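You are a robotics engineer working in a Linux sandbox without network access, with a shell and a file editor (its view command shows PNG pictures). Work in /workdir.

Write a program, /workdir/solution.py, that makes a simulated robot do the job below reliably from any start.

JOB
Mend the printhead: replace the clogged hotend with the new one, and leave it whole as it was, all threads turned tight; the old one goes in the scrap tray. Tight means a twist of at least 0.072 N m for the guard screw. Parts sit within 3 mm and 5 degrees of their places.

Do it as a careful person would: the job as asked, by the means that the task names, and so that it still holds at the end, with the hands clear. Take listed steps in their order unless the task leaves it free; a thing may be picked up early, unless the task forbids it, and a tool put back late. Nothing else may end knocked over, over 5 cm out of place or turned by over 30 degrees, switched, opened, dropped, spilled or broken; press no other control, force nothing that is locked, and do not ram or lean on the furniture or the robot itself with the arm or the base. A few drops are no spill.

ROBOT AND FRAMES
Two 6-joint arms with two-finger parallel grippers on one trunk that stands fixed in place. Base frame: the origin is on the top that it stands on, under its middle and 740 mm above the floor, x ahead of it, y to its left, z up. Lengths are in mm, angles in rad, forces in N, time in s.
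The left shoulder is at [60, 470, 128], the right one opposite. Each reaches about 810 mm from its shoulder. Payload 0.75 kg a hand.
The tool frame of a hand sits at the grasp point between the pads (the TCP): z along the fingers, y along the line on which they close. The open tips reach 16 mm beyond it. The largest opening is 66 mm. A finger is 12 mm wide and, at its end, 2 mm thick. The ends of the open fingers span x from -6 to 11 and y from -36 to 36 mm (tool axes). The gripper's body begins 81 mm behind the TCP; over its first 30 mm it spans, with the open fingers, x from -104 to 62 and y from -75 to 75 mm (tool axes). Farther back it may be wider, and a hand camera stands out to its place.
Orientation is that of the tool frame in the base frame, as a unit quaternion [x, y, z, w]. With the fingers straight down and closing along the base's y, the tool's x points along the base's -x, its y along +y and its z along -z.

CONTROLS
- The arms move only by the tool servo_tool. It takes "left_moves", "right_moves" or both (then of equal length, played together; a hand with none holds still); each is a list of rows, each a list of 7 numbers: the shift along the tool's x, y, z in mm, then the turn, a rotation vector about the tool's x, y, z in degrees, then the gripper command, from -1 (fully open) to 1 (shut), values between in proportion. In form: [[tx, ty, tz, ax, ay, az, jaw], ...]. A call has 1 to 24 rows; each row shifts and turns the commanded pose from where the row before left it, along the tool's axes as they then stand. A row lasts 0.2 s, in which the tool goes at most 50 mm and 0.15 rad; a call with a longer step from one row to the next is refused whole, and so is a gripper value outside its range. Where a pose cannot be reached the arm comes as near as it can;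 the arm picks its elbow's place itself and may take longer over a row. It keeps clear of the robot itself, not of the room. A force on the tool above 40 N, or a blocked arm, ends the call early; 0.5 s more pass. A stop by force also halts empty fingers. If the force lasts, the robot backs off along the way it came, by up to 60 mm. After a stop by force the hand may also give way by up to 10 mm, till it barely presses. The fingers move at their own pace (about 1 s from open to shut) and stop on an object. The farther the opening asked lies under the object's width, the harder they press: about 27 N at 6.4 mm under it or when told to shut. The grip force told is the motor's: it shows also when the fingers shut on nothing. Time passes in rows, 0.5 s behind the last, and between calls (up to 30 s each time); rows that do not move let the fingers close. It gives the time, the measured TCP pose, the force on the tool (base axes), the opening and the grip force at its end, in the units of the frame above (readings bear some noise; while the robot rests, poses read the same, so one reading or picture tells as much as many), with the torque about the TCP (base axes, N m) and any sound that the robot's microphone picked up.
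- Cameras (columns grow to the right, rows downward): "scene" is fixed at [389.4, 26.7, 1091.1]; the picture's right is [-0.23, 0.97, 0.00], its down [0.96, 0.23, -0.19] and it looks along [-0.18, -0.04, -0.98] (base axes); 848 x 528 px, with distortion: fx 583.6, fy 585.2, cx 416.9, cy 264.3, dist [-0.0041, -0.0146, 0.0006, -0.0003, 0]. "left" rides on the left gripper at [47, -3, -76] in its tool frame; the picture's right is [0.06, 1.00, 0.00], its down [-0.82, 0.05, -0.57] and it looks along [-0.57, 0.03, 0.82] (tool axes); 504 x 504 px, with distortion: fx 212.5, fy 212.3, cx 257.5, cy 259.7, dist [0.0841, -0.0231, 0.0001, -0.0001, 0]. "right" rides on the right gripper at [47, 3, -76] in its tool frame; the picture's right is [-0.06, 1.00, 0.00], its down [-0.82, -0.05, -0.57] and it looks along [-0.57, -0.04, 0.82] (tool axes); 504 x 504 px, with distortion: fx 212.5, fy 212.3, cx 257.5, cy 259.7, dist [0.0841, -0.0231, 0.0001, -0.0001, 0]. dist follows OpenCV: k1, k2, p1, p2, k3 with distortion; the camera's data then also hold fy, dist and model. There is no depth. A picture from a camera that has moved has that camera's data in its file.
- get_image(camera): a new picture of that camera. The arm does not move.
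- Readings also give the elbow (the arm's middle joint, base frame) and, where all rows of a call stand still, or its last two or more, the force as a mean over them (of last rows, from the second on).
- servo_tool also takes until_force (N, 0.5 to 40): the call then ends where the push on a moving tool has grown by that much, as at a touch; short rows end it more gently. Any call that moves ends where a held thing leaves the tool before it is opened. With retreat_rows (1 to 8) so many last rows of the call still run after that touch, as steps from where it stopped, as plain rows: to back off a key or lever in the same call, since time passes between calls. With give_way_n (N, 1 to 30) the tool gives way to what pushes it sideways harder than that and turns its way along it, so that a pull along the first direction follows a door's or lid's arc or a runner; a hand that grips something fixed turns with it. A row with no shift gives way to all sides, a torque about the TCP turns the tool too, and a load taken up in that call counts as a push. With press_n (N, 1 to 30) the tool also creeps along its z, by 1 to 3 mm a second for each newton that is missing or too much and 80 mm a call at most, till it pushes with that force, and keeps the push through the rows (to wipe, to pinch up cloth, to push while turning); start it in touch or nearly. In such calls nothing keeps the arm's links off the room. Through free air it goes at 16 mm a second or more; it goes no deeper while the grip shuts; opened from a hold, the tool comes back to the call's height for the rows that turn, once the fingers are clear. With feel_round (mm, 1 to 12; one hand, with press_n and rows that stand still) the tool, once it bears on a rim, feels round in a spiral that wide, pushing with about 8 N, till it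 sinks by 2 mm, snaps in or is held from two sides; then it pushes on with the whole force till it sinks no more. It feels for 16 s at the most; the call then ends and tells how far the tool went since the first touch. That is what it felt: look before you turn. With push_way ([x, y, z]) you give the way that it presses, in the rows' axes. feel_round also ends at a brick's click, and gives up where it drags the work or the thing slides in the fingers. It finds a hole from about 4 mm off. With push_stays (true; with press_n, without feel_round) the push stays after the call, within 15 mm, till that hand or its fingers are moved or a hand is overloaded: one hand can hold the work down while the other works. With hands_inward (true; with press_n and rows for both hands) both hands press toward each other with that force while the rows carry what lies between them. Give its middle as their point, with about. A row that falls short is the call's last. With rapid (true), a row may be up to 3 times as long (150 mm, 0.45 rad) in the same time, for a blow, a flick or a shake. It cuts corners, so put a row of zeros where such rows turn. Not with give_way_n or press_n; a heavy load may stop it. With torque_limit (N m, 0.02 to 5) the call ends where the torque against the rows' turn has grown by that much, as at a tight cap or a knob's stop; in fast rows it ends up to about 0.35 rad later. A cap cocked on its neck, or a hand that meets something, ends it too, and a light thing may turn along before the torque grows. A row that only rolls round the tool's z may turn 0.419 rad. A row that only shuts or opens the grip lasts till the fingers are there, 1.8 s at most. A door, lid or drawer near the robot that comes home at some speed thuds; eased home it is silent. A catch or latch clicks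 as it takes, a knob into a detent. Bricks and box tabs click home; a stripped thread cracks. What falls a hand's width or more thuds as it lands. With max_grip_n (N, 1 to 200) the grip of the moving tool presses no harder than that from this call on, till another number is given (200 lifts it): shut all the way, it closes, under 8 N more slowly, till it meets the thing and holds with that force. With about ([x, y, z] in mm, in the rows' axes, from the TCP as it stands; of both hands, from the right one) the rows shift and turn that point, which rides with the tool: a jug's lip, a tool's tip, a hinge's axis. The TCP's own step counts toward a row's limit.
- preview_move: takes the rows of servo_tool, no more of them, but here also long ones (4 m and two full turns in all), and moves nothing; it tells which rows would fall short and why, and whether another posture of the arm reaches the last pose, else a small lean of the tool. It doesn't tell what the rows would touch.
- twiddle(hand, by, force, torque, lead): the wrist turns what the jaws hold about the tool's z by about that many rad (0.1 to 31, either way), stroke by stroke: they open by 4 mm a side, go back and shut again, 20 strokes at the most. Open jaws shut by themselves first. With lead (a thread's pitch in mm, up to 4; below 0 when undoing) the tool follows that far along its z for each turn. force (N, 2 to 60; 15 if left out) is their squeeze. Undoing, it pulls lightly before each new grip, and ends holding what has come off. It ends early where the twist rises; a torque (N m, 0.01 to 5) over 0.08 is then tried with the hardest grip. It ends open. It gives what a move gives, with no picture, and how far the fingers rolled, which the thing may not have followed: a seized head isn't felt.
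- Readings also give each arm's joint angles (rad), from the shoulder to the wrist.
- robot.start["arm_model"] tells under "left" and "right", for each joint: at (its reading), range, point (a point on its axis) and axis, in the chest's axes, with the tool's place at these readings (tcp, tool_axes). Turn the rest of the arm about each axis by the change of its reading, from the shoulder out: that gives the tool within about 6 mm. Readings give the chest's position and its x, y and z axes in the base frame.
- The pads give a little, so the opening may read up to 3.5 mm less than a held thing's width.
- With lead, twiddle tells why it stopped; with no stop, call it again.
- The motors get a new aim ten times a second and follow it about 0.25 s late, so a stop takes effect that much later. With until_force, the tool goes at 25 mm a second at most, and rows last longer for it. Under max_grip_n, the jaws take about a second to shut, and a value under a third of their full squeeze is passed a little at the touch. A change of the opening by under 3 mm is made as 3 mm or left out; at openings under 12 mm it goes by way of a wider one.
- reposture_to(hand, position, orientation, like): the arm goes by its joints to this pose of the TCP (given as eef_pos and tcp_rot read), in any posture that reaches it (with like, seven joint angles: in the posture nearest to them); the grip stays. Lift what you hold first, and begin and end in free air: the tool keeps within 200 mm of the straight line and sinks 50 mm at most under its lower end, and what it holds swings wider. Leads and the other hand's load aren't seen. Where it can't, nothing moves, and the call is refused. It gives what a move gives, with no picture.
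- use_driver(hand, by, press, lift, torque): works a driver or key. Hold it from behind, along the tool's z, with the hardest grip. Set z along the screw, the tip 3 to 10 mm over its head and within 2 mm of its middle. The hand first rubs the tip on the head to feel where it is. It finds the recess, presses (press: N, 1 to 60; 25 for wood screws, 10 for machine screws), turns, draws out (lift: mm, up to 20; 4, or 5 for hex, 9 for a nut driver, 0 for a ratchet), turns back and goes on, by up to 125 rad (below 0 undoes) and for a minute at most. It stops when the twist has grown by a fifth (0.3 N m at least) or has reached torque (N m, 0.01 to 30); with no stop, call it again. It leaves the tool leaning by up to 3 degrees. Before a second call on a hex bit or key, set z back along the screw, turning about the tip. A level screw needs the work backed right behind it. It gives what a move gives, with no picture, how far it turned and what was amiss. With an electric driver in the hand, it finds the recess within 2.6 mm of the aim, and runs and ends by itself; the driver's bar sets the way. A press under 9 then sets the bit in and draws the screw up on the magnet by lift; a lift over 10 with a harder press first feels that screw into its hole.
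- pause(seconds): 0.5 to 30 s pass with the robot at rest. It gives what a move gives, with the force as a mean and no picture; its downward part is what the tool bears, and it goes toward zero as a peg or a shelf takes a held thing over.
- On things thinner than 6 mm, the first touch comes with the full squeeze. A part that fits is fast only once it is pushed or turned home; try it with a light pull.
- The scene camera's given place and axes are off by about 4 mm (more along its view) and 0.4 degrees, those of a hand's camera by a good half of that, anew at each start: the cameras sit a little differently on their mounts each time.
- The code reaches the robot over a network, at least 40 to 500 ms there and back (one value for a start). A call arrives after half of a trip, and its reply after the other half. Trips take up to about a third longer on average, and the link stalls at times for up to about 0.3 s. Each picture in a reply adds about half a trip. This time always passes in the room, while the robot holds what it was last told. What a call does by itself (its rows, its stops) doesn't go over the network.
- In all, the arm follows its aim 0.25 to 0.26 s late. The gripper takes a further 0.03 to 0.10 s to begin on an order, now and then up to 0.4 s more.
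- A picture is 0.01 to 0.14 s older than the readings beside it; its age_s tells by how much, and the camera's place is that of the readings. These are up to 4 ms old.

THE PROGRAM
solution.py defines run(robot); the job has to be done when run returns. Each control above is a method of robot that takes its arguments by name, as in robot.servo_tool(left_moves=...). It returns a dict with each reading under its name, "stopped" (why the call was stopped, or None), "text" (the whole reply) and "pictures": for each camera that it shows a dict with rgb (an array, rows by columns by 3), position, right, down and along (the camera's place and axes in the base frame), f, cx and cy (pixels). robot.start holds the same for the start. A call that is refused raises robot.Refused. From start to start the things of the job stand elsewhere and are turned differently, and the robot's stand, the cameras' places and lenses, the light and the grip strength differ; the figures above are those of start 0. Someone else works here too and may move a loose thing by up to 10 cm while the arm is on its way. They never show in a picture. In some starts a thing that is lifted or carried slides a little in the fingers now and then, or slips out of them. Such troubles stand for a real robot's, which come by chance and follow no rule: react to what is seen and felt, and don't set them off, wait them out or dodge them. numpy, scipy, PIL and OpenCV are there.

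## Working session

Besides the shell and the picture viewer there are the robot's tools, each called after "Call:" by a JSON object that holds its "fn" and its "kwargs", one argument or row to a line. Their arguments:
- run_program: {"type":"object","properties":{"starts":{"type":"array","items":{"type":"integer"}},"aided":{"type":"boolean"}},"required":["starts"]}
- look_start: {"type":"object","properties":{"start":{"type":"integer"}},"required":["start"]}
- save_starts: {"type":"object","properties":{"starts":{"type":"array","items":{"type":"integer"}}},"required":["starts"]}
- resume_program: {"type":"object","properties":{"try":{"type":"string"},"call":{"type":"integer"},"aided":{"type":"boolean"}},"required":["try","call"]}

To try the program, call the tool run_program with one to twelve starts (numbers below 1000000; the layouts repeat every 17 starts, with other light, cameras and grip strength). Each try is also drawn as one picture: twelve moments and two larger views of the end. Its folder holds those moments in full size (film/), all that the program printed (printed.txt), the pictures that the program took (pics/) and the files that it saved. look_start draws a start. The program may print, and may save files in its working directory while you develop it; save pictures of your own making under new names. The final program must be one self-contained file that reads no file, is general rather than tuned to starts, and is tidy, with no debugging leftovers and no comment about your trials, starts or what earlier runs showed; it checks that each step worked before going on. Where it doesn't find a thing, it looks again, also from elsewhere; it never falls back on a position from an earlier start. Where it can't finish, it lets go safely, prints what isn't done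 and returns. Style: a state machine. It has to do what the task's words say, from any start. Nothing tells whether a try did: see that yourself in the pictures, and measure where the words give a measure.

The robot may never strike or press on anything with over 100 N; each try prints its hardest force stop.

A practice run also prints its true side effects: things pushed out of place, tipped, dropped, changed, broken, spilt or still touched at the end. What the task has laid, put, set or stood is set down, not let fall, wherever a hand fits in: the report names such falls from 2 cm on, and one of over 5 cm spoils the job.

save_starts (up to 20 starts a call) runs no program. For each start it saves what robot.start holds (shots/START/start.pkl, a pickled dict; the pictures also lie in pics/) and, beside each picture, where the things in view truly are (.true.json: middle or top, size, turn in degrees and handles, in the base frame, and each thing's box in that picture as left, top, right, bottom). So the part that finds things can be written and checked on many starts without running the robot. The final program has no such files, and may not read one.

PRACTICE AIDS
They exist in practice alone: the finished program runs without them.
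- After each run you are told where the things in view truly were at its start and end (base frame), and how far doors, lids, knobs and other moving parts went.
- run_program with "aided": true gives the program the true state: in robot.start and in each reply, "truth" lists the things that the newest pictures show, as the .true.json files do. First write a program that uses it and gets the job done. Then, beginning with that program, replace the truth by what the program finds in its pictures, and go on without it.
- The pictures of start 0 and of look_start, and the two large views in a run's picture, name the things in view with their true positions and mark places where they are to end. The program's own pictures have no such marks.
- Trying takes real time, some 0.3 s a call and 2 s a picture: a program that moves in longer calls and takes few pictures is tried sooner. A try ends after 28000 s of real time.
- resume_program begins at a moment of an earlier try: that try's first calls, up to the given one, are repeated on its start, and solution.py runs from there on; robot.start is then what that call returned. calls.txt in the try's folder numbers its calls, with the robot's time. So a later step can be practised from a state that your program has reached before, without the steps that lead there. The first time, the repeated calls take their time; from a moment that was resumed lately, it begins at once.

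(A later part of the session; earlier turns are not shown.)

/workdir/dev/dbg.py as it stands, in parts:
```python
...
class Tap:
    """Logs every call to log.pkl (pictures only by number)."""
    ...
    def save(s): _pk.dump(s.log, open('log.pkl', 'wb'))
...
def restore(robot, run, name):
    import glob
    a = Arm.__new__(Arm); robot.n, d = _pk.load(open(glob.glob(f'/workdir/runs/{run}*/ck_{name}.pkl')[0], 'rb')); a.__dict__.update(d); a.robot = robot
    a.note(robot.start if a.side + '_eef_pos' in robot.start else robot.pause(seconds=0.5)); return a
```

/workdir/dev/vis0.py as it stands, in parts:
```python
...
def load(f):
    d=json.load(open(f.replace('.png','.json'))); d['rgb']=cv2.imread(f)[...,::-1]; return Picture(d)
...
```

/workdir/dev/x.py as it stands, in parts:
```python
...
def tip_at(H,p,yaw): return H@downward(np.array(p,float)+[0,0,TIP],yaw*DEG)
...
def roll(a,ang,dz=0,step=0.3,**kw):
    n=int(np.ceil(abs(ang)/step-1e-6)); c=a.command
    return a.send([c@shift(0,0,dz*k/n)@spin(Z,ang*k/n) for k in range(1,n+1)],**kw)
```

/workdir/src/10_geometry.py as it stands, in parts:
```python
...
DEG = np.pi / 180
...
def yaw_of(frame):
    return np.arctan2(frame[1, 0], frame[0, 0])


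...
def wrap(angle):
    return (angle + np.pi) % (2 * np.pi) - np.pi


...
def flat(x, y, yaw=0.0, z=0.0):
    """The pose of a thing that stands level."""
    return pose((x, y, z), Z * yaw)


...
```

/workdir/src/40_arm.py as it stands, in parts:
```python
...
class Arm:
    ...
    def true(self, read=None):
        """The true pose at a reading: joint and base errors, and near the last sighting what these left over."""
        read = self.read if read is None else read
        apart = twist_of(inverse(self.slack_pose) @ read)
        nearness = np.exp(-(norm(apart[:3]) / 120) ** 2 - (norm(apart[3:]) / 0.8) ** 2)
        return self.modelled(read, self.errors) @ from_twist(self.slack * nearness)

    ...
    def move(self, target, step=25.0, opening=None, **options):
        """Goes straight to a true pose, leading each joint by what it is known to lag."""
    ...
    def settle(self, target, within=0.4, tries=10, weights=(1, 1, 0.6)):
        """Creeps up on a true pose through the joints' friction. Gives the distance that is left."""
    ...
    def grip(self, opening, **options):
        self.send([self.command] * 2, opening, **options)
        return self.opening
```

```bash
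cd /workdir && cat src/10_geometry.py src/20_vision.py src/30_shapes.py
```

```text
import cv2
import numpy as np
from scipy.spatial.transform import Rotation

# --------------------------------------------------------------------------- geometry
# Poses are 4 x 4 matrices; lengths are in mm and angles in rad.

X, Y, Z = np.eye(3)
DEG = np.pi / 180


def pose(position=(0, 0, 0), turn=(0, 0, 0)):
    """A pose from a position and a rotation (a rotation vector or a matrix)."""
    out = np.eye(4)
    turn = np.asarray(turn, float)
    out[:3, :3] = turn if turn.ndim == 2 else cv2.Rodrigues(turn)[0]
    out[:3, 3] = position
    return out


def shift(x=0.0, y=0.0, z=0.0):
    return pose((x, y, z))


def spin(axis, angle):
    return pose(turn=np.asarray(axis, float) * angle)


def inverse(frame):
    return pose(-frame[:3, :3].T @ frame[:3, 3], frame[:3, :3].T)


def apply(frame, points):
    return np.asarray(points, float) @ frame[:3, :3].T + frame[:3, 3]


def turn_of(frame):
    return Rotation.from_matrix(frame[:3, :3]).as_rotvec()


def twist_of(frame):
    return np.r_[frame[:3, 3], turn_of(frame)]


def from_twist(twist):
    return pose(twist[:3], twist[3:])


def yaw_of(frame):
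    return np.arctan2(frame[1, 0], frame[0, 0])


def tilt_of(frame):
    return np.arccos(min(1.0, abs(frame[2, 2])))


def wrap(angle):
    return (angle + np.pi) % (2 * np.pi) - np.pi


def norm(vector):
    return float(np.linalg.norm(vector))


def unit(vectors):
    return vectors / (np.linalg.norm(vectors, axis=-1, keepdims=True) + 1e-12)


def flat(x, y, yaw=0.0, z=0.0):
    """The pose of a thing that stands level."""
    return pose((x, y, z), Z * yaw)


def downward(position, yaw):
    """A tool pose with the fingers straight down and the camera's side toward yaw."""
    return pose(position, Z * yaw) @ spin(X, np.pi)


# --------------------------------------------------------------------------- pictures and outlines
# A colour is a weighting of log(r, g, b) that is higher on a thing than around it, so that
# neither the light's strength nor its cast matters.

TEAL = (-1.0, 0.5, 0.5)
YELLOW = (0.3, 0.7, -1.0)
GREEN = (-0.6, 1.0, -0.4)
RED = (1.0, -0.7, -0.3)
BLUE = (-0.7, -0.3, 1.0)
ORANGE = (1.0, -0.4, -0.6)
PALE = (-0.7, 0.0, 1.0)
DARK = (-0.33, -0.33, -0.33)
BRIGHT = (0.33, 0.33, 0.33)


def sample(image, pixels):
    """The image's values at sub-pixel places."""
    shape = pixels.shape[:-1]
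    grid = pixels.reshape(shape[0], -1, 2).astype(np.float32)
    values = cv2.remap(image, grid[..., 0], grid[..., 1], cv2.INTER_LINEAR, borderMode=cv2.BORDER_REPLICATE)
    return values.reshape(shape + image.shape[2:])


class Picture:
    """A picture with its lens, the camera's pose as best known, and the part that fingers hide."""

    def __init__(self, data):
        self.rgb = np.asarray(data["rgb"], np.float32)[..., :3]
        self.log = np.log(cv2.GaussianBlur(self.rgb, (0, 0), 0.8) + 8)
        axes = np.column_stack([data["right"], data["down"], data["along"]])
        self.camera = pose(data["position"], Rotation.from_matrix(axes).as_matrix())
        self.focal = np.array([data["f"], data.get("fy", data["f"])], float)
        self.centre = np.array([data["cx"], data["cy"]], float)
        self.dist = np.array(data.get("dist", np.zeros(5)), float)
        self.clear = np.zeros(self.rgb.shape[:2], np.float32)
        self.clear[3:-3, 3:-3] = 1

    def project(self, points):
        """Pixels of points given in the camera's frame."""
        plane = points[..., :2] / np.maximum(points[..., 2:], 1e-3)
        x, y = plane[..., 0], plane[..., 1]
        r2 = np.minimum(x * x + y * y, 3.2)
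        k1, k2, p1, p2, k3 = self.dist
        gain = 1 + r2 * (k1 + r2 * (k2 + r2 * k3))
        bent = [x * gain + 2 * p1 * x * y + p2 * (r2 + 2 * x * x), y * gain + p1 * (r2 + 2 * y * y) + 2 * p2 * x * y]
        return np.clip(np.stack(bent, -1) * self.focal + self.centre, -5000, 5000)

    def pixels(self, points):
        """Pixels of points given in the base frame."""
        return self.project(apply(inverse(self.camera), points))

    def rays(self, pixels):
        """Unit rays, in the base frame, through pixels."""
        lens = np.array([[self.focal[0], 0, self.centre[0]], [0, self.focal[1], self.centre[1]], [0, 0, 1]])
        plane = cv2.undistortPoints(np.asarray(pixels, float).reshape(-1, 1, 2), lens, self.dist).reshape(-1, 2)
        return unit(np.c_[plane, np.ones(len(plane))]) @ self.camera[:3, :3].T

    def on_level(self, pixels, height):
        """Where the rays through pixels meet a level plane."""
        rays = self.rays(pixels)
        return self.camera[:3, 3] + rays * ((height - self.camera[2, 3]) / np.minimum(rays[:, 2:], -0.02))

    def shows(self, points):
        """Which points of the base frame lie in the picture, clear of the fingers."""
        return sample(self.clear, self.pixels(points)) > 0.99


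def rectangle(x0, x1, y0, y1, step=5.0, margin=3.0):
    """Points round a rectangle, with their outward directions."""
    xs = np.linspace(x0 + margin, x1 - margin, max(2, int((x1 - x0 - 2 * margin) / step) + 1))
    ys = np.linspace(y0 + margin, y1 - margin, max(2, int((y1 - y0 - 2 * margin) / step) + 1))
    return np.array([(x1, y, 1, 0) for y in ys] + [(x0, y, -1, 0) for y in ys]
                    + [(x, y1, 0, 1) for x in xs] + [(x, y0, 0, -1) for x in xs], float)


def circle(x, y, radius, count=12):
    angles = (np.arange(count) + 0.5) * 2 * np.pi / count
    out = np.c_[np.cos(angles), np.sin(angles)]
    return np.c_[out * radius + (x, y), out]


def hole(ring):
    return ring * (1, 1, -1, -1)


def edges(points, outward, along, colour):
    """Rows of edge samples: point, direction off the thing, direction along the edge, colour."""
    return np.hstack([np.broadcast_to(part, np.shape(points)) for part in (points, outward, along, colour)])


def outline(ring, low, high, eye, colour):
    """The outline of an upright prism as seen from eye; a foot or top given as None is left out."""
    facing = ((eye[:2] - ring[:, :2]) * ring[:, 2:]).sum(1) > 0
    height = np.where(facing, np.nan if low is None else low, np.nan if high is None else high)
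    ring, height = ring[~np.isnan(height)], height[~np.isnan(height)]
    outward = np.c_[ring[:, 2:], np.zeros(len(ring))]
    return edges(np.c_[ring[:, :2], height], outward, np.cross(outward, Z), colour)


class Shape:
    """A thing's look: edges(eye) gives its edge samples, boxes (x0, x1, y0, y1, z0, z1) what it hides."""

    def __init__(self, edges_from, boxes=()):
        self.edges = edges_from
        self.boxes = np.array(boxes, float).reshape(-1, 3, 2)

    def hides(self, points, eye):
        if not len(self.boxes):
            return np.zeros(len(points), bool)
        way = eye - points
        way[np.abs(way) < 1e-6] = 1e-6
        cuts = (self.boxes[:, None] - points[None, :, :, None]) / way[None, :, :, None]
        enter, leave = cuts.min(3).max(2), cuts.max(3).min(2)
        return ((enter < leave) & (leave > 0.03) & (enter < 1)).any(0)


def visible_edges(picture, placed):
    """For (shape, pose in the camera's frame) pairs: the edge samples of each that the picture can show."""
    eyes = [inverse(frame)[:3, 3] for _, frame in placed]
    found = []
    for (shape, frame), eye in zip(placed, eyes):
        rows = np.vstack(shape.edges(eye))
        if len(rows):
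            points = apply(frame, rows[:, :3])
            shown = (sample(picture.clear, picture.project(points)) > 0.99) & (points[:, 2] > 10)
            for (other, other_frame), other_eye in zip(placed, eyes):
                if other is not shape:
                    shown &= ~other.hides(apply(inverse(other_frame), points), other_eye)
            rows = rows[shown]
        found.append(rows)
    return found


def find_steps(picture, frame, rows, reach):
    """Looks across each edge sample for its step of colour: gives places, normals and which were found."""
    spot = picture.project(apply(frame, rows[:, :3]))
    along = unit(picture.project(apply(frame, rows[:, :3] + 0.1 * rows[:, 6:9])) - spot)
    outward = picture.project(apply(frame, rows[:, :3] + 0.1 * rows[:, 3:6])) - spot
    normal = along[:, ::-1] * (-1, 1)
    normal *= np.where((normal * outward).sum(1, keepdims=True) < 0, -1, 1)
    offsets = np.arange(-reach - 2, reach + 2.01, 0.5)
    across = spot[:, None] + normal[:, None] * offsets[:, None]
    profile = sum(sample(picture.rgb, across + along[:, None] * k) for k in (-1, 0, 1)) / 3
    feature = (np.log(profile + 8) * rows[:, None, 9:]).sum(2)
    steps = feature[:, 1:-7] - feature[:, 7:-1]
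    every = np.arange(len(rows))
    best = (np.minimum(steps, 0.35) + 0.2 * steps - 0.06 * (offsets[4:-4] / reach) ** 2).argmax(1)
    found = steps[every, best] > 0.12
    best += 4
    blend = (profile * unit(profile[every, best - 3] - profile[every, best + 3])[:, None]).sum(2)
    slope = blend[:, :-2] - blend[:, 2:]
    near = np.clip(best[:, None] - 1 + np.arange(-2, 3), 1, slope.shape[1] - 2)
    peak = near[every, slope[every[:, None], near].argmax(1)]
    before, at, after = (slope[every, peak + k] for k in (-1, 0, 1))
    offset = offsets[peak + 1] + 0.5 * np.clip(0.5 * (before - after) / np.minimum(before - 2 * at + after, -1e-3), -1, 1)
    return spot + normal * offset[:, None], normal, found


class Fit:
    """Fits the unknowns of a scene to a picture's edges.

    scene(x) lists (shape, pose in the camera's frame); x is expected within sigma of zero.
    Afterwards hits and shown count, for each shape, the edge samples that match and that are in view.
    """

    def __init__(self, picture, scene, sigma, reaches=(5, 3, 2, 1.5), start=None):
        self.sigma = np.asarray(sigma, float)
        self.x = np.zeros(len(sigma)) if start is None else np.array(start, float)
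        for reach in reaches:
            self.refine(picture, scene, reach)
        self.share = self.hits / np.maximum(self.shown, 1)
        self.spread = np.sqrt(np.diag(self.covariance))

    def refine(self, picture, scene, reach):
        placed = scene(self.x)
        groups = visible_edges(picture, placed)
        self.shown = np.array([len(rows) for rows in groups])
        self.hits = np.zeros(len(groups), int)
        self.covariance = np.diag(self.sigma ** 2)
        matches = []
        for index, rows in enumerate(groups):
            if len(rows):
                spot, normal, found = find_steps(picture, placed[index][1], rows, reach)
                if found.any():
                    matches.append((index, rows[found, :3], spot[found], normal[found]))
        if not matches:
            return

        def misses(x):
            frames = scene(x)
            return np.concatenate([((picture.project(apply(frames[index][1], points)) - spot) * normal).sum(1)
                                   for index, points, spot, normal in matches])

        miss = misses(self.x)
        nudges = np.diag(self.sigma * 1e-3)
        slopes = np.column_stack([misses(self.x + nudge) - miss for nudge in nudges]) * 1e3
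        change, left = np.zeros(len(self.x)), miss
        for scale in np.geomspace(reach, max(0.35, reach / 6), 8):
            weight = 1 / (1 + (left / scale) ** 2) ** 2 / 0.6 ** 2
            information = slopes.T @ (slopes * weight[:, None]) + np.eye(len(self.x))
            change = -np.linalg.solve(information, slopes.T @ (weight * miss) + self.x / self.sigma)
            left = miss + slopes @ change
        self.x = self.x + change * self.sigma
        self.covariance = np.linalg.inv(information) * np.outer(self.sigma, self.sigma)
        owner = np.concatenate([np.full(len(points), index) for index, points, _, _ in matches])
        self.hits = np.bincount(owner[np.abs(left) < 0.8], minlength=len(groups))


def contrast(picture, shape, frames, width):
    """How well the shape's colours stand out at each of some like poses (given in the camera's frame)."""
    frames = np.asarray(frames)
    rows = np.vstack(shape.edges(inverse(frames[len(frames) // 2])[:3, 3]))
    rows = rows[::1 + len(rows) // 120]
    turns, places = frames[:, :3, :3].transpose(0, 2, 1), frames[:, None, :3, 3]
    inner = picture.project((rows[:, :3] - width * rows[:, 3:6]) @ turns + places)
    outer = picture.project((rows[:, :3] + width * rows[:, 3:6]) @ turns + places)
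    step = ((sample(picture.log, inner) - sample(picture.log, outer)) * rows[:, 9:]).sum(2)
    return (np.clip(step, -0.15, 0.4) * sample(picture.clear, inner) * sample(picture.clear, outer)).mean(1)


def grid(*axes):
    return np.stack(np.meshgrid(*axes, indexing="ij"), -1).reshape(-1, len(axes))


# --------------------------------------------------------------------------- what the things look like
# The printhead's frame lies on the table under the carriage's middle, x from the nozzle to the motor.
# Each part is described where it sits in that frame.

POST_X, POST_Y, POST_TOP = -7.0, 30.0, 54.0
GUARD_TOP = 57.0
TIP = 16.0


def nest_edges(eye):
    return [outline(rectangle(-71.5, 71.5, -47.5, 47.5, 6), 5.7, 12.5, eye, TEAL),
            outline(hole(rectangle(-67.2, 67.2, -43, 43, 8)), None, 12.5, eye, TEAL),
            outline(rectangle(-80, 80, -65.9, 65.9, 10), 0, 3.7, eye, PALE)]


def carriage_edges(eye):
    return [outline(circle(41.1, 0, 7.85, 16), 40.9, 40.9, eye, DARK)]


def guard_edges(eye):
    return [outline(rectangle(-52, 0, -38, 38, 3.5, 7), 52.8, GUARD_TOP, eye, YELLOW)]


def finger_lines(opening):
    """For each finger, in the tool's frame: the corners of its outline as the hand's camera sees it."""
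    corners = np.array([(13.67, 13.45, -10), (8.87, 0.69, TIP), (8.87, 0, TIP), (-1.25, -0.05, TIP), (-10.58, 2.52, -10)])
    return [(corners + (0, opening / 2, 0)) * (1, side, 1) for side in (1, -1)]


def finger_shape(opening):
    rows = []
    for corners, side in zip(finger_lines(opening), (1, -1)):
        for first, outward, shares in ((0, X, np.linspace(0, 0.9, 14)), (2, -Y * side, np.linspace(0.2, 0.8, 8)),
                                       (3, -Y * side, np.linspace(0.1, 1.3, 14))):
            way = corners[first + 1] - corners[first]
            rows.append(edges(corners[first] + shares[:, None] * way, outward, unit(way), DARK))
    return Shape(lambda eye: rows)


def blank_fingers(picture, mount, opening):
    """Marks what the fingers and the gripper hide in a hand camera's picture."""
    hidden = np.zeros(picture.clear.shape, np.uint8)
    for corners, side in zip(finger_lines(opening), (1, -1)):
        back, far = corners[1] + 2.6 * (corners[0] - corners[1]), corners[3] + 3 * (corners[4] - corners[3])
        knuckle = np.array([(29, opening / 2 + 4, -45), (29, 95, -45), (-25, 95, -62), (-25, opening / 2 + 4, -62)])
        for polygon in ([back, corners[1], corners[3], far, far + (0, side * 90, 0)], knuckle * (1, side, 1)):
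            dense = np.vstack([np.linspace(a, b, 12) for a, b in zip(polygon, np.roll(polygon, -1, 0))])
            cv2.fillPoly(hidden, [np.round(picture.project(apply(inverse(mount), dense))).astype(np.int32)], 1)
    hidden[int(0.93 * len(hidden)):] = 1
    picture.clear[cv2.dilate(hidden, np.ones((7, 7), np.uint8)) > 0] = 0


NEST = Shape(nest_edges)
CARRIAGE = Shape(carriage_edges, [(19, 64, -23, 23, 12, 42), (0, 20, -20, 20, 12, 30), (32, 50, -28, -21, 12, 36),
                                  (-13, -1, 24, 36, 12, 54), (-13, -1, -36, -24, 12, 54)])
GUARD = Shape(guard_edges, [(-53, 1, -39, 39, 52, 57)])
STACK = Shape(guard_edges, [(-53, 1, -39, 39, 38, 57), (-66, 0, -22, 22, 12, 40), (-15, 1, -39, 39, 12, 40)])
```

```bash
cd /workdir && cat src/40_arm.py dev/mk.sh dev/dbg.py dev/x.py dev/e4.py dev/e5.py dev/crop.py
```

```text
# --------------------------------------------------------------------------- the arms

UPPER_ARM, ELBOW_OFFSET, FOREARM, HAND = np.hypot(60, 300), np.arctan2(60, 300), 300.0, 199.8
FULL_OPENING = 66.0
JOINT_LAG = np.array([0.0035, 0.008, 0.006, 0.003, 0.001, 0.005])


def jaw_for(opening):
    return float(np.clip(1 - 2 * opening / FULL_OPENING, -1, 1))


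def path_between(start, end, step, turn_step=0.11):
    """Evenly spaced poses along the straight way from start to end, end included."""
    turn = turn_of(inverse(start) @ end)
    count = int(max(1, np.ceil(norm(end[:3, 3] - start[:3, 3]) / step), np.ceil(norm(turn) / turn_step)))
    return [pose(start[:3, 3] + (end[:3, 3] - start[:3, 3]) * share, (start @ pose(turn=turn * share))[:3, :3])
            for share in np.arange(1, count + 1) / count]


class Arm:
    """One arm: its kinematics, what its readings are off by, and moves to true poses."""

    def __init__(self, robot, side):
        self.robot, self.side = robot, side
        model = robot.start["arm_model"][side]
        self.shoulder = np.array(model["point"][1]) + robot.start["chest position"]
        self.sense = np.sign(model["axis"][0][2])
        self.limits = np.delete(model["range"], 2, 0)
        self.note(robot.start)
        self.command = self.read.copy()
        self.jaw = jaw_for(self.opening)
        self.mount = inverse(self.read) @ Picture(robot.start["pictures"][side]).camera
        self.errors = np.zeros(12)
        self.sightings = []
        self.slack = np.zeros(6)
        self.slack_pose = self.read
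        self.lag = np.array([-JOINT_LAG, JOINT_LAG])

    # ---- kinematics

    def links(self, q):
        """The elbow's and the wrist's place and the tool's pose at joint angles q."""
        base = spin(Z, self.sense * q[0])[:3, :3]
        elbow = self.shoulder + base @ [np.sin(q[1] + ELBOW_OFFSET), 0, np.cos(q[1] + ELBOW_OFFSET)] * UPPER_ARM
        forearm = base @ spin(Y, q[1] + q[2])[:3, :3]
        wrist = elbow + forearm[:, 2] * FOREARM
        turn = forearm @ (spin(Z, self.sense * q[3]) @ spin(Y, q[4]) @ spin(Z, self.sense * q[5]))[:3, :3]
        return elbow, wrist, pose(wrist + turn[:, 2] * HAND, turn)

    def forward(self, q):
        return self.links(q)[2]

    def joints(self, tool):
        """Joint angles for a tool pose, elbow up; stretched out toward it if it is too far."""
        wrist = tool[:3, 3] - tool[:3, 2] * HAND - self.shoulder
        heading = np.arctan2(wrist[1], wrist[0])
        bend = np.arccos(np.clip((wrist @ wrist - UPPER_ARM ** 2 - FOREARM ** 2) / (2 * UPPER_ARM * FOREARM), -1, 1))
        lean = np.arctan2(norm(wrist[:2]), wrist[2]) - np.arctan2(FOREARM * np.sin(bend), UPPER_ARM + FOREARM * np.cos(bend))
        rest = (spin(Z, heading) @ spin(Y, lean + bend))[:3, :3].T @ tool[:3, :3]
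        return np.array([self.sense * heading, lean - ELBOW_OFFSET, bend + ELBOW_OFFSET,
                         self.sense * np.arctan2(rest[1, 2], rest[0, 2]), np.arccos(np.clip(rest[2, 2], -1, 1)),
                         self.sense * np.arctan2(rest[2, 1], -rest[2, 0])])

    # ---- from readings to true poses and back

    def note(self, reply):
        self.reply = reply
        self.read = pose(reply[self.side + "_eef_pos"], Rotation.from_quat(reply[self.side + "_tcp_rot"]).as_matrix())
        self.opening = reply[self.side + "_opening"]
        self.force = np.array(reply.get(self.side + "_mean force", reply[self.side + "_contact_force"]))

    def modelled(self, read, errors):
        return from_twist(errors[6:]) @ self.forward(self.joints(read) + errors[:6])

    def true(self, read=None):
        """The true pose at a reading: joint and base errors, and near the last sighting what these left over."""
        read = self.read if read is None else read
        apart = twist_of(inverse(self.slack_pose) @ read)
        nearness = np.exp(-(norm(apart[:3]) / 120) ** 2 - (norm(apart[3:]) / 0.8) ** 2)
        return self.modelled(read, self.errors) @ from_twist(self.slack * nearness)

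    def reading_for(self, target):
        read = target
        for _ in range(5):
            read = read @ inverse(self.true(read)) @ target
        return read

    def sighted(self, tool, covariance):
        """Takes in that the tool was seen to be truly at this pose."""
        whiten = np.linalg.inv(np.linalg.cholesky(covariance + np.diag([0.6] * 3 + [0.003] * 3) ** 2))
        others = [s for s in self.sightings if norm(twist_of(inverse(s[0]) @ self.read) * (1, 1, 1, 100, 100, 100)) > 20]
        self.sightings = others[-24:] + [(self.read, tool, whiten)]
        sigma = np.r_[0.008, 0.012, 0.015, 0.05, 0.05, 0.05, 4, 4, 2, 0.003, 0.003, 0.003]

        def misses(errors):
            return np.concatenate([w @ twist_of(inverse(self.modelled(r, errors)) @ t) for r, t, w in self.sightings]
                                  + [errors / sigma])

        for _ in range(2 if len(self.sightings) < 3 else 1):
            miss = misses(self.errors)
            slopes = np.column_stack([misses(self.errors + nudge) - miss for nudge in np.diag(sigma * 1e-3)]) * 1e3
            self.errors = self.errors - np.linalg.lstsq(slopes, miss, rcond=None)[0] * sigma
        self.slack = twist_of(inverse(self.modelled(self.read, self.errors)) @ tool)
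        self.slack_pose = self.read

    # ---- the hand's camera

    def picture(self, blank=True):
        picture = Picture(self.robot.get_image(camera=self.side)["pictures"][self.side])
        picture.camera = self.true() @ self.mount
        if blank:
            blank_fingers(picture, self.mount, self.opening)
        return picture

    def calibrate_camera(self):
        """Finds where the camera truly sits on the hand from the outline of the fingers."""
        picture, fingers, given = self.picture(blank=False), finger_shape(self.opening), self.mount

        def mount(x):
            return shift(*x[:3]) @ given @ pose(turn=x[3:])

        steps = np.arange(-8, 8.1, 1)
        places = grid(steps, steps, steps)
        scores = contrast(picture, fingers, [inverse(given) @ shift(*-place) for place in places], 0.9)
        fit = Fit(picture, lambda x: [(fingers, inverse(mount(x)))], [3, 3, 3, 0.003, 0.003, 0.003], (3, 2, 1.5),
                  np.r_[places[scores.argmax()], 0, 0, 0])
        if fit.share[0] > 0.8:
            self.mount = mount(fit.x)
        return fit.share[0] > 0.8

    # ---- moving

    def send(self, commands, opening=None, **options):
        """Plays commanded poses, one a row. Tells whether all of them ran."""
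        if opening is not None:
            self.jaw = jaw_for(opening)
        for first in range(0, len(commands), 24):
            rows = []
            for command in commands[first:first + 24]:
                step = twist_of(inverse(self.command) @ command)
                rows.append([*map(float, step[:3]), *map(float, step[3:] / DEG), self.jaw])
                self.command = command
            self.note(self.robot.servo_tool(**{self.side + "_moves": rows}, **options))
            if self.reply["stopped"]:
                self.command = self.read.copy()
                return False
        return True

    def move(self, target, step=25.0, opening=None, **options):
        """Goes straight to a true pose, leading each joint by what it is known to lag."""
        now, goal = self.joints(self.read), self.joints(self.reading_for(target))
        lead = np.where(goal - now > 0.002, self.lag[1], np.where(goal - now < -0.002, self.lag[0], self.lag.mean(0)))
        end = self.forward(goal + lead)
        ran = self.send(path_between(self.command, end, step) + [end], opening, **options)
        if ran and not options:
            self.learn_lag(now)
        return ran

    def learn_lag(self, before):
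        now = self.joints(self.read)
        gap = np.clip(wrap(self.joints(self.command) - now), -0.05, 0.05)
        for joint, moved in enumerate(now - before):
            if abs(moved) > 0.002:
                way = int(moved > 0)
                change = gap[joint] - self.lag[way, joint]
                self.lag[way, joint] += 0.5 * change
                self.lag[1 - way, joint] += 0.2 * change

    def settle(self, target, within=0.4, tries=10, weights=(1, 1, 0.6)):
        """Creeps up on a true pose through the joints' friction. Gives the distance that is left."""
        wanted = self.reading_for(target)
        goal, urge = self.joints(wanted), np.zeros(6)
        for attempt in range(tries + 1):
            now = self.joints(self.read)
            miss = norm((wanted[:3, 3] - self.read[:3, 3]) * weights)
            wrist_off = np.abs(goal - now)[3:] > (0.008, 0.008, 0.008)
            if (miss < within and not wrist_off.any()) or attempt == tries:
                return miss
            aim = np.r_[now[:3], np.where(wrist_off, goal[3:], now[3:])]
            slopes = np.column_stack([(self.forward(aim + nudge) - self.forward(aim))[:3, 3] for nudge in np.eye(6)[:3] * 1e-4]) * 1e4
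            aim[:3] += np.linalg.solve(slopes, wanted[:3, 3] - self.forward(aim)[:3, 3])
            way = np.sign(aim - now) * (np.abs(aim - now) > np.r_[0.6 * within / np.linalg.norm(slopes, axis=0), 0, 0, 0] + 1e-6)
            urge = np.where(urge * way > 0, urge, 0)
            lead = np.where(way > 0, self.lag[1], np.where(way < 0, self.lag[0], self.lag.mean(0)))
            self.send(path_between(self.command, self.forward(aim + lead + urge), 20))
            stuck = (self.joints(self.read) - now) * way < 0.3 * np.abs(aim - now)
            urge = np.where(stuck, urge + way * 0.0015, 0)
            self.learn_lag(now)

    def grip(self, opening, **options):
        self.send([self.command] * 2, opening, **options)
        return self.opening
#!/bin/bash
cd /workdir; cat src/[1-4]*.py dev/dbg.py "$@" > solution.py; python3 -m py_compile solution.py


# ---- development helpers
import pickle as _pk, os as _os
np.set_printoptions(suppress=True, linewidth=200, precision=2)
_K = np.array([1, 1, 1, 1 / DEG, 1 / DEG, 1 / DEG])
class Tap:
    """Logs every call to log.pkl (pictures only by number)."""
    def __init__(s, r): s._r = r; s.start = r.start; s.Refused = r.Refused; s.log = []; s.n = 0
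    def __getattr__(s, k):
        f = getattr(s._r, k)
        def g(**kw):
            r = f(**kw); s.n += 1
            s.log.append((s.n, k, kw, {a: b for a, b in r.items() if a != 'pictures'})); return r
        return g
    def save(s): _pk.dump(s.log, open('log.pkl', 'wb'))
def say(a, tag, H=np.eye(4)):
    T = inverse(H) @ a.true(); r = a.reply
    print(f'[{a.robot.n}] {tag}: t={r["clock"]:.0f} tip', apply(T, [0, 0, TIP]), 'z', T[:2, 2] / DEG, 'yaw %.1f' % (yaw_of(T) / DEG), 'F', a.force.round(1), 'Tz', r[a.side + '_ft_torque'][2], 'op', a.opening, r[a.side + '_gripper_force'], r['stopped'] or '', r.get('sound', ''))
def overlay(pic, placed, name, z=2):
    im = cv2.resize(pic.rgb.astype('uint8'), None, fx=z, fy=z, interpolation=cv2.INTER_CUBIC)
    for rows, (sh, T) in zip(visible_edges(pic, placed), placed):
        for p in pic.project(apply(T, rows[:, :3])): cv2.circle(im, tuple(int(v) for v in np.round((p * z + (z - 1) / 2) * 16)), 14, (255, 0, 255), -1, cv2.LINE_AA, 4)
    cv2.imwrite(name, im[..., ::-1])
def ck(a, name):
    print('CK', name, a.robot.n)
    _pk.dump((a.robot.n, {k: v for k, v in a.__dict__.items() if k not in ('robot', 'reply')}), open(f'ck_{name}.pkl', 'wb'))
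def restore(robot, run, name):
    import glob
    a = Arm.__new__(Arm); robot.n, d = _pk.load(open(glob.glob(f'/workdir/runs/{run}*/ck_{name}.pkl')[0], 'rb')); a.__dict__.update(d); a.robot = robot
    a.note(robot.start if a.side + '_eef_pos' in robot.start else robot.pause(seconds=0.5)); return a
def look(a,H,shapes,wide=False,name=None):
    pic=a.picture(); T0=a.true()
    def scene(x):
        C=inverse(T0@from_twist(x)@a.mount)@H; return [(s,C) for s in shapes]
    x0=None
    if wide:
        st=np.arange(-8,8.1,.8)*DEG; c=grid(st,st,np.arange(-6,7,3)*DEG)
        piv=a.mount[:3,3]; xs=[twist_of(shift(*piv)@pose(turn=v)@shift(*-piv)) for v in c]
        both=Shape(lambda e:nest_edges(e)+guard_edges(e))
        x0=xs[contrast(pic,both,[scene(x)[0][1] for x in xs],2.5).argmax()]
    f=Fit(pic,scene,[10,10,10,.1,.1,.1] if wide else [1.5,1.5,1.5,.006,.006,.006],(8,6,4,3,2,1.5) if wide else (4,3,2,1.5),x0)
    print(f'[{a.robot.n}] look',f.x*_K,'+-',f.spread*_K,f.hits,f.shown)
    if name: overlay(pic,scene(f.x),name)
    a.sighted(T0@from_twist(f.x),f.covariance)
    return pic
def tip_at(H,p,yaw): return H@downward(np.array(p,float)+[0,0,TIP],yaw*DEG)
def go(a,T):
    R=a.reading_for(T); q0=a.joints(a.read); q1=a.joints(R)
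    if abs(q1[5]-q0[5])>2: 
        a.move(a.true(a.forward((q0+q1)/2)))
    a.move(T)
def setup(robot,H,side='left'):
    a=Arm(robot,side)
    go(a,tip_at(H,(10,30,190),180)); m=a.mount; print(a.calibrate_camera(),a.mount[:3,3]-m[:3,3])
    S=[NEST,CARRIAGE,STACK]
    go(a,tip_at(H,(0,0,130),180)); look(a,H,S,True,'o1.png')
    go(a,tip_at(H,(0,0,110),90)); look(a,H,S,True)
    go(a,tip_at(H,(0,0,100),0)); look(a,H,S,True)
    print(a.errors)
    return a,S
def screws(r): return [(t['centre'],t['yaw'],t['tilt']) for t in r.get('truth',[]) if t['name'] in('guard screw',)]
def truth(a,names=None):
    print('   truth',[(t['name'][:10],t['centre'],t['yaw'],t['tilt']) for t in a.robot.log[-1][3].get('truth',[]) if t['name'] in (names or ('guard screw','fan guard','small fan','fan duct','neck clamp','clogged hotend','new hotend','printhead carriage'))])
def roll(a,ang,dz=0,step=0.3,**kw):
    n=int(np.ceil(abs(ang)/step-1e-6)); c=a.command
    return a.send([c@shift(0,0,dz*k/n)@spin(Z,ang*k/n) for k in range(1,n+1)],**kw)

def screws(r): return [(t['centre'],t['yaw'],t['tilt']) for t in r.get('truth',[]) if t['name'] in('guard screw',)]
def roll(a,ang,dz=0,step=0.3,**kw):
    n=int(np.ceil(abs(ang)/step)); c=a.command; q=a.joints(c); q5=q[5]
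    return a.send([c@shift(0,0,dz*k/n)@spin(Z,ang*k/n) for k in range(1,n+1)],**kw)
def run(robot):
    robot=Tap(robot); H=flat(188,70)
    try:
        a,S=setup(robot,H)
        for z in (75,58):
            T=tip_at(H,(-7,30,z),0); go(a,T) if z>70 else a.move(T,opening=17); a.grip(17); a.settle(T); look(a,H,S)
        for i in range(6):
            a.settle(T); look(a,H,S); say(a,'seen',H); print(screws(robot.log[-1][3]))
            a.grip(0); say(a,'grip',H)
            if i==0:
                for k in range(4): roll(a,-0.1); say(a,'roll',H)
                roll(a,-np.pi+.4)
            else: roll(a,-np.pi,-0.3)
            say(a,'rolled',H); a.grip(17); look(a,H,S); say(a,'open',H); print(screws(robot.log[-1][3]))
            roll(a,np.pi,step=0.4)
    finally: robot.save()
def run(robot):
    robot=Tap(robot); H=flat(188,70)
    try:
        a,S=setup(robot,H)
        for z in (75,58):
            T=tip_at(H,(-7,30,z),0); go(a,T) if z>70 else a.move(T,opening=17); a.grip(17); a.settle(T); look(a,H,S)
        a.settle(T); a.grip(0); ck(a,'g0')
        def curve(sg,n,d):
            for k in range(n):
                ok=roll(a,sg*d*DEG); tz=[a.reply['left_ft_torque'][2]]
                g=(a.joints(a.command)-a.joints(a.read))[5]*1e3*a.sense
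                print('yaw %.1f gap %.1f Tz %.2f op %.1f'%(yaw_of(a.true())/DEG,g,tz[0],a.opening),screws(a.reply)[:1],a.reply['stopped'],a.reply.get('sound'))
        curve(-1,8,1); curve(-1,6,8); ck(a,'g1'); curve(1,8,5); curve(1,22,2)
        print(a.reply['text'])
    finally: robot.save()
import sys
from PIL import Image, ImageDraw
import numpy as np
def crop(f,x0,y0,x1,y1,s,gamma=1.0,grid=True):
    im=Image.open(f).convert('RGB') if isinstance(f,str) else Image.fromarray(f)
    im=im.crop((x0,y0,x1,y1)).resize((int((x1-x0)*s),int((y1-y0)*s)),Image.BICUBIC)
    im=Image.fromarray((255*(np.array(im)/255.)**gamma).astype('uint8'))
    if grid:
        d=ImageDraw.Draw(im); st=20 if x1-x0<300 else 50
        for x in range((x0//st+1)*st,x1,st): d.line([((x-x0+.5)*s,0),((x-x0+.5)*s,6)],fill='cyan'); d.text(((x-x0)*s-6,7),str(x),fill='cyan')
        for y in range((y0//st+1)*st,y1,st): d.line([(0,(y-y0+.5)*s),(6,(y-y0+.5)*s)],fill='cyan'); d.text((8,(y-y0)*s-4),str(y),fill='cyan')
    return im
def sheet(ims,cols,out='/tmp/a.png'):
    w=max(i.width for i in ims); h=max(i.height for i in ims)
    W=Image.new('RGB',(w*cols,h*((len(ims)+cols-1)//cols)))
    for k,i in enumerate(ims): W.paste(i,((k%cols)*w,(k//cols)*h))
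    W.save(out)
if __name__=='__main__':
    a=sys.argv; crop(a[1],*map(int,a[2:6]),float(a[6]),float(a[7]) if len(a)>7 else 1).save('/tmp/a.png')
```

View /workdir/start0/pics/000_scene.png

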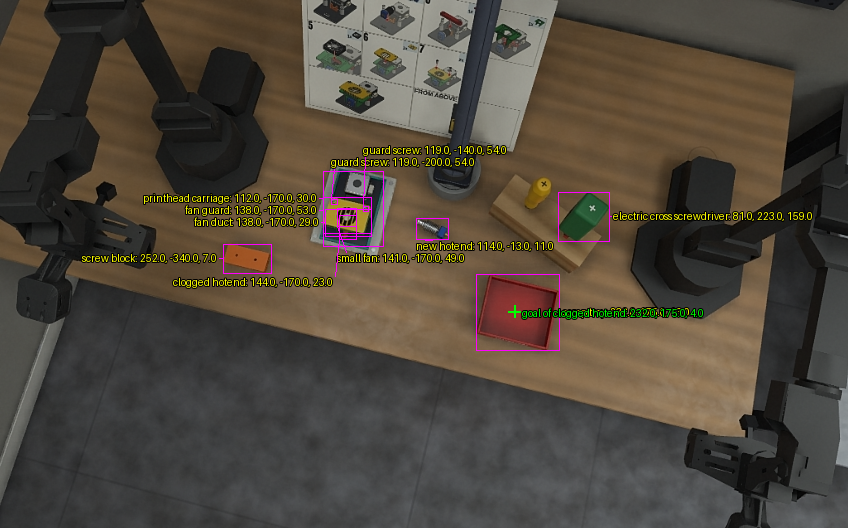

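```bash
cd /workdir && ls runs/007_start2 runs/007_start2/* | head -60; cat runs/007_start2/printed.txt | cut -c1-160 | tail -70; cat shots/2/pics/*scene*.true.json | python3 -c "
import json,sys
d=json.load(sys.stdin)
for t in (d if isinstance(d,list) else d.get('things',d)): print(t)"
```

```text
runs/007_start2/calls.txt
runs/007_start2/ck_g0.pkl
runs/007_start2/ck_g1.pkl
runs/007_start2/film.png
runs/007_start2/log.pkl
runs/007_start2/o1.png
runs/007_start2/printed.txt
runs/007_start2/solution.py

runs/007_start2:
calls.txt
ck_g0.pkl
ck_g1.pkl
film
film.png
log.pkl
o1.png
pics
printed.txt
solution.py

runs/007_start2/film:
00_0s.png
01_8s.png
02_14s.png
03_19s.png
04_24s.png
05_30s.png
06_35s.png
07_41s.png
08_46s.png
09_52s.png
10_57s.png
11_62s.png

runs/007_start2/pics:
000_left.json
000_left.png
000_right.json
000_right.png
000_scene.json
000_scene.png
002_left.json
002_left.png
004_left.json
004_left.png
007_left.json
007_left.png
009_left.json
009_left.png
024_left.json
024_left.png
029_left.json
029_left.png
[8] look [ 0.11 -0.12 -0.15 -0.04 -0.24  0.02] +- [0.21 0.22 0.15 0.13 0.11 0.06] [70 16 57] [83 16 58]
[-0.    0.   -0.   -0.02  0.02 -0.02  1.05 -1.38  0.16  0.    0.   -0.  ]
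[21] look [-0.12  0.21  0.42 -0.03 -0.06  0.03] +- [0.15 0.15 0.18 0.1  0.1  0.06] [73 16 32] [76 16 32]
[25] look [ 0.04 -0.2  -0.35  0.1   0.09 -0.04] +- [0.12 0.12 0.18 0.09 0.11 0.06] [62 16 29] [66 16 29]
CK g0 26
yaw -0.0 gap -10.9 Tz -0.18 op 7.8 [([181.0, 100.0, 54.0], -90.0, 0)] None None
yaw 1.0 gap -10.1 Tz -0.20 op 7.8 [([181.0, 100.0, 54.0], -89.0, 0)] None None
yaw 1.9 gap -10.7 Tz -0.19 op 7.8 [([181.0, 100.0, 54.0], -88.0, 0)] None None
yaw 2.8 gap -12.0 Tz -0.18 op 7.8 [([181.0, 100.0, 54.0], -87.0, 0)] None None
yaw 4.1 gap -9.3 Tz -0.19 op 7.8 [([181.0, 100.0, 54.0], -86.0, 0)] None None
yaw 5.0 gap -10.5 Tz -0.19 op 7.8 [([181.0, 100.0, 54.0], -85.0, 0)] None None
yaw 6.0 gap -7.7 Tz -0.18 op 7.8 [([181.0, 100.0, 54.0], -84.0, 0)] None None
yaw 7.2 gap -7.4 Tz -0.15 op 7.8 [([181.0, 100.0, 54.0], -83.0, 0)] None None
yaw 14.9 gap -10.0 Tz -0.14 op 7.8 [([181.0, 100.0, 54.0], -75.0, 0)] None None
yaw 23.2 gap -5.7 Tz -0.12 op 7.8 [([181.0, 100.0, 54.0], -67.0, 0)] None None
yaw 31.1 gap -9.2 Tz -0.09 op 7.8 [([181.0, 100.0, 54.0], -59.0, 0)] None None
yaw 39.2 gap -6.2 Tz -0.12 op 7.8 [([181.0, 100.0, 54.0], -51.0, 0)] None None
yaw 47.0 gap -10.1 Tz -0.12 op 7.8 [([181.0, 100.0, 54.0], -43.0, 0)] None None
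yaw 55.1 gap -8.0 Tz -0.13 op 7.8 [([181.0, 100.0, 54.0], -35.0, 0)] None None
CK g1 40
yaw 51.1 gap 6.4 Tz 0.14 op 7.8 [([181.0, 100.0, 54.0], -39.0, 0)] None None
yaw 46.3 gap 10.8 Tz 0.22 op 7.8 [([181.0, 100.0, 54.0], -44.0, 0)] None None
yaw 41.2 gap 8.3 Tz 0.17 op 7.8 [([181.0, 100.0, 54.0], -49.0, 0)] None None
yaw 35.9 gap 2.8 Tz 0.14 op 7.8 [([181.0, 100.0, 54.0], -54.0, 0)] None None
yaw 31.3 gap 11.3 Tz 0.18 op 7.8 [([181.0, 100.0, 54.0], -59.0, 0)] None None
yaw 26.4 gap 12.9 Tz 0.16 op 7.8 [([181.0, 100.0, 54.0], -64.0, 0)] None None
yaw 21.3 gap 11.1 Tz 0.14 op 7.8 [([181.0, 100.0, 54.0], -69.0, 0)] None None
yaw 15.8 gap 3.8 Tz 0.13 op 7.8 [([181.0, 100.0, 54.0], -74.0, 0)] None None
yaw 14.0 gap 4.2 Tz 0.11 op 7.8 [([181.0, 100.0, 54.0], -76.0, 0)] None None
yaw 11.9 gap 2.6 Tz 0.15 op 7.8 [([181.0, 100.0, 54.0], -78.0, 0)] None None
yaw 10.1 gap 6.5 Tz 0.12 op 7.8 [([181.0, 100.0, 54.0], -80.0, 0)] None None
yaw 8.2 gap 9.1 Tz 0.16 op 7.8 [([181.0, 100.0, 54.0], -82.0, 0)] None None
yaw 6.2 gap 7.2 Tz 0.11 op 7.8 [([181.0, 100.0, 54.0], -84.0, 0)] None None
yaw 4.1 gap 5.7 Tz 0.15 op 7.8 [([181.0, 100.0, 54.0], -86.0, 0)] None None
yaw 2.5 gap 14.4 Tz 0.21 op 7.8 [([181.0, 100.0, 54.0], -87.0, 0)] None None
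yaw -0.0 gap 4.9 Tz 0.12 op 7.8 [([181.0, 100.0, 54.0], -89.0, 0)] None None
yaw -1.9 gap 7.5 Tz 0.15 op 7.8 [([181.0, 100.0, 54.0], -91.0, 0)] None None
yaw -3.8 gap 8.8 Tz 0.16 op 7.8 [([181.0, 100.0, 54.0], -93.0, 0)] None None
yaw -5.9 gap 7.3 Tz 0.18 op 7.8 [([181.0, 100.0, 54.0], -95.0, 0)] None None
yaw -7.8 gap 7.9 Tz 0.11 op 7.8 [([181.0, 100.0, 54.0], -97.0, 0)] None None
yaw -9.8 gap 7.6 Tz 0.18 op 7.8 [([181.0, 100.0, 54.0], -98.0, 0)] None None
yaw -11.7 gap 8.2 Tz 0.14 op 7.8 [([181.0, 100.0, 54.0], -100.0, 0)] None None
yaw -13.5 gap 15.8 Tz 0.26 op 7.8 [([181.0, 100.0, 54.0], -101.0, 0)] None None
yaw -15.9 gap 7.2 Tz 0.14 op 7.8 [([181.0, 100.0, 54.0], -102.0, 0)] None None
yaw -17.7 gap 9.6 Tz 0.14 op 7.8 [([181.0, 100.0, 54.0], -103.0, 0)] None None
yaw -19.8 gap 7.6 Tz 0.18 op 7.3 [([181.0, 100.0, 54.0], -104.0, 0)] None None
yaw -21.7 gap 10.2 Tz 0.14 op 7.3 [([181.0, 100.0, 54.0], -105.0, 0)] None None
yaw -23.7 gap 13.2 Tz 0.20 op 7.3 [([181.0, 100.0, 54.0], -105.0, 0)] None None
yaw -25.8 gap 9.9 Tz 0.14 op 7.3 [([181.0, 100.0, 54.0], -105.0, 0)] None None
yaw -27.5 gap 14.4 Tz 0.21 op 7.3 [([181.0, 100.0, 54.0], -106.0, 0)] None None
clock: 62.1
left_eef_pos: [177.8, 96.7, 74.4]
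left_tcp_rot: [0.974, -0.224, -0.002, 0.01]
left_contact_force: [0.4, -0.2, 2.0]
left_ft_torque: [0.07, 0.1, 0.21]
left_opening: 7.3
left_gripper_force: 32.9
left_joint angles: [1.258, 0.209, 0.0, 1.829, 0.016, 1.086, -2.344]
left_elbow: [97.2, 355.0, 408.9]
right_eef_pos: [316.8, -156.7, 275.4]
right_tcp_rot: [-0.004, 1.0, -0.009, -0.007]
right_contact_force: [0.5, 0.1, -0.5]
right_ft_torque: [0.03, 0.05, 0.03]
right_opening: 66.0
right_gripper_force: 0.0
right_joint angles: [0.885, 0.195, 0.0, 1.161, 0.0, 1.81, 0.876]
right_elbow: [134.2, -379.9, 410.9]
left joints allow a turn about the tool's z of: [0.698, -5.411]
chest position: [-0.1, 0.0, 127.9]
chest axes: [[1.0, 0.0, 0.0], [0.0, 1.0, 0.0], [0.0, 0.0, 1.0]]
{'name': 'new hotend', 'centre': [41.0, -123.0, 11.0], 'size': [22.0, 64.0, 22.0], 'yaw': -133.0, 'tilt': 0, 'foot_top_z': [0.0, 22.0], 'box': [406, 304, 438, 329]}
{'name': 'neck clamp', 'centre': [181.0, 70.0, 35.0], 'size': [76.0, 14.0, 11.0], 'yaw': -90.0, 'tilt': 0, 'foot_top_z': [29.0, 40.0]}
{'name': 'fan duct', 'centre': [162.0, 70.0, 29.0], 'size': [76.0, 52.0, 38.0], 'yaw': -90.0, 'tilt': 0, 'foot_top_z': [10.0, 48.0], 'box': [312, 218, 359, 246]}
{'name': 'small fan', 'centre': [159.0, 70.0, 49.0], 'size': [40.0, 40.0, 10.0], 'yaw': -90.0, 'tilt': 0, 'foot_top_z': [44.0, 54.0], 'box': [325, 216, 344, 233]}
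{'name': 'fan guard', 'centre': [162.0, 70.0, 53.0], 'size': [76.0, 52.0, 7.0], 'yaw': -90.0, 'tilt': 0, 'foot_top_z': [50.0, 57.0], 'box': [311, 206, 358, 240]}
{'name': 'guard screw', 'centre': [181.0, 40.0, 54.0], 'size': [9.0, 9.0, 14.0], 'yaw': -90.0, 'tilt': 0, 'foot_top_z': [47.0, 61.0], 'box': [351, 214, 356, 219]}
{'name': 'clogged hotend', 'centre': [156.0, 70.0, 23.0], 'size': [22.0, 64.0, 22.0], 'yaw': -90.0, 'tilt': 0, 'foot_top_z': [12.0, 34.0], 'box': [327, 224, 343, 248]}
{'name': 'scrap tray', 'top': [68.0, -275.0, 4.0], 'size': [120.0, 100.0], 'yaw': -90.0}
{'name': 'electric cross screwdriver', 'centre': [247.0, -191.0, 159.0], 'size': [42.0, 42.0, 134.0], 'yaw': -111.0, 'tilt': 0, 'foot_top_z': [92.0, 226.0], 'box': [473, 153, 512, 211]}
{'name': 'cross screwdriver', 'centre': [276.0, -113.0, 101.0], 'size': [32.0, 28.0, 190.0], 'yaw': -111.0, 'tilt': 1, 'foot_top_z': [6.0, 196.0], 'box': [440, 145, 460, 189]}
{'name': 'way bar (green end pushed in: it drives in; red: o', 'centre': [252.0, -193.0, 108.0], 'moves': 'slides', 'axis': [-0.93, 0.36, 0.01], 'now': -5.0, 'shut_open': [-5.0, 5.0], 'box': [479, 206, 485, 211]}
{'name': 'leaflet', 'centre': [482.0, 96.0, 133.0], 'size': [420.0, 193.0, 265.0], 'yaw': -84.0, 'tilt': 0, 'foot_top_z': [0.0, 265.0], 'box': [253, -10, 486, 147]}
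{'name': 'tool block', 'centre': [261.0, -151.0, 35.0], 'size': [190.0, 70.0, 70.0], 'yaw': -111.0, 'tilt': 0, 'foot_top_z': [0.0, 70.0], 'box': [412, 159, 518, 254]}
{'name': 'printhead carriage', 'centre': [188.0, 70.0, 30.0], 'size': [84.0, 132.0, 48.0], 'yaw': -90.0, 'tilt': 0, 'foot_top_z': [6.0, 54.0], 'box': [311, 184, 372, 257]}
{'name': 'scrap tray', 'centre': [68.0, -275.0, 13.0], 'size': [130.0, 110.0, 26.0], 'yaw': -90.0, 'tilt': 0, 'foot_top_z': [0.0, 26.0], 'box': [465, 283, 548, 361]}
```

```bash
cd /workdir && cat > dev/e6.py <<'E'
def run(robot):
    robot=Tap(robot); H=flat(188,70)
    try:
        a=restore(robot,'007','g0')
        def sy(): return [t['yaw'] for t in a.reply['truth'] if t['name']=='guard screw' and t['centre'][1]>70][0]
        roll(a,-40*DEG); a.grip(17); 
        T=tip_at(H,(-7,30,58),150); a.move(T); a.settle(T); a.grip(0)
        for L in (.02,.04,.06,.08,.1,.13):
            y0=yaw_of(a.true())/DEG; s0=sy()
            ok=roll(a,96*DEG,step=4.001*DEG,torque_limit=L)
            print('L',L,'wrist',round(wrap(yaw_of(a.true())-y0*DEG)/DEG),'screw',s0,sy(),a.reply['stopped'],a.reply.get('sound'),a.opening,a.reply['left_ft_torque'])
            roll(a,-(-55-sy())*DEG); a.grip(17); a.move(T); a.settle(T); a.grip(0)
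    finally: robot.save()
E
dev/mk.sh dev/x.py dev/e6.py
```

```text
(no output)
```

Call:
{"fn": "resume_program", "kwargs": {
  "try": "007_start2",
  "call": 26,
  "aided": true
}}

```text
start 2: the program crashed; ended at 35 s after 4 calls; force stops 0; side effects: ph screw0 is still touched; picture: runs/008_start2/film.png
truly, at the start (base frame, mm): new hotend middle [41.0, -123.0, 11.0], turned -133.0 degrees; neck clamp middle [181.0, 70.0, 35.0], turned -90.0 degrees; fan duct middle [162.0, 70.0, 29.0], turned -90.0 degrees; small fan middle [159.0, 70.0, 49.0], turned -90.0 degrees; fan guard middle [162.0, 70.0, 53.0], turned -90.0 degrees; guard screw middle [181.0, 40.0, 54.0], turned -90.0 degrees; clogged hotend middle [156.0, 70.0, 23.0], turned -90.0 degrees; scrap tray top [68.0, -275.0, 4.0], turned -90.0 degrees; electric cross screwdriver middle [247.0, -191.0, 159.0], turned -111.0 degrees; cross screwdriver middle [276.0, -113.0, 101.0], turned -111.0 degrees; way bar (green end pushed in: it drives in; red: o middle [252.0, -193.0, 108.0], slid to -5.0 (shut -5.0, open 5.0); leaflet middle [482.0, 96.0, 133.0], turned -84.0 degrees; tool block middle [261.0, -151.0, 35.0], turned -111.0 degrees; printhead carriage middle [188.0, 70.0, 30.0], turned -90.0 degrees; scrap tray middle [68.0, -275.0, 13.0], turned -90.0 degrees
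truly, at the end (base frame, mm): new hotend middle [41.0, -123.0, 11.0], turned -133.0 degrees; neck clamp middle [181.0, 70.0, 35.0], turned -90.0 degrees; fan duct middle [162.0, 70.0, 29.0], turned -90.0 degrees; small fan middle [159.0, 70.0, 49.0], turned -90.0 degrees; fan guard middle [162.0, 70.0, 54.0], turned -90.0 degrees; guard screw middle [181.0, 40.0, 54.0], turned -90.0 degrees; clogged hotend middle [156.0, 70.0, 23.0], turned -90.0 degrees; scrap tray top [68.0, -275.0, 4.0], turned -90.0 degrees; printhead carriage middle [188.0, 70.0, 30.0], turned -90.0 degrees; electric cross screwdriver middle [247.0, -191.0, 159.0], turned -111.0 degrees; cross screwdriver middle [276.0, -113.0, 101.0], turned -111.0 degrees; way bar (green end pushed in: it drives in; red: o middle [252.0, -193.0, 108.0], slid to -5.0 (shut -5.0, open 5.0); tool block middle [261.0, -151.0, 35.0], turned -111.0 degrees; leaflet middle [482.0, 96.0, 133.0], turned -84.0 degrees; scrap tray middle [68.0, -275.0, 13.0], turned -90.0 degrees
truly, parts that move: way bar (green end pushed in: it drives in; red: o slides from -5 (shut) to 5 (open) mm: -5 at the start, -5 to -5 on the way, -5 at the end
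Traceback (most recent call last):
  File "solution.py", line 629, in run
    y0=yaw_of(a.true())/DEG; s0=sy()
                                ~~^^
  File "solution.py", line 625, in sy
    def sy(): return [t['yaw'] for t in a.reply['truth'] if t['name']=='guard screw' and t['centre'][1]>70][0]
                     ~~~~~~~~~~~~~~~~~~~~~~~~~~~~~~~~~~~~~~~~~~~~~~~~~~~~~~~~~~~~~~~~~~~~~~~~~~~~~~~~~~~~~~^^^
IndexError: list index out of range
```

```bash
cd /workdir && sed -i 's/roll(a,-40\*DEG); a.grip(17); /roll(a,-40*DEG); a.grip(17); a.picture()/' dev/e6.py && dev/mk.sh dev/x.py dev/e6.py
```

```text
(no output)
```

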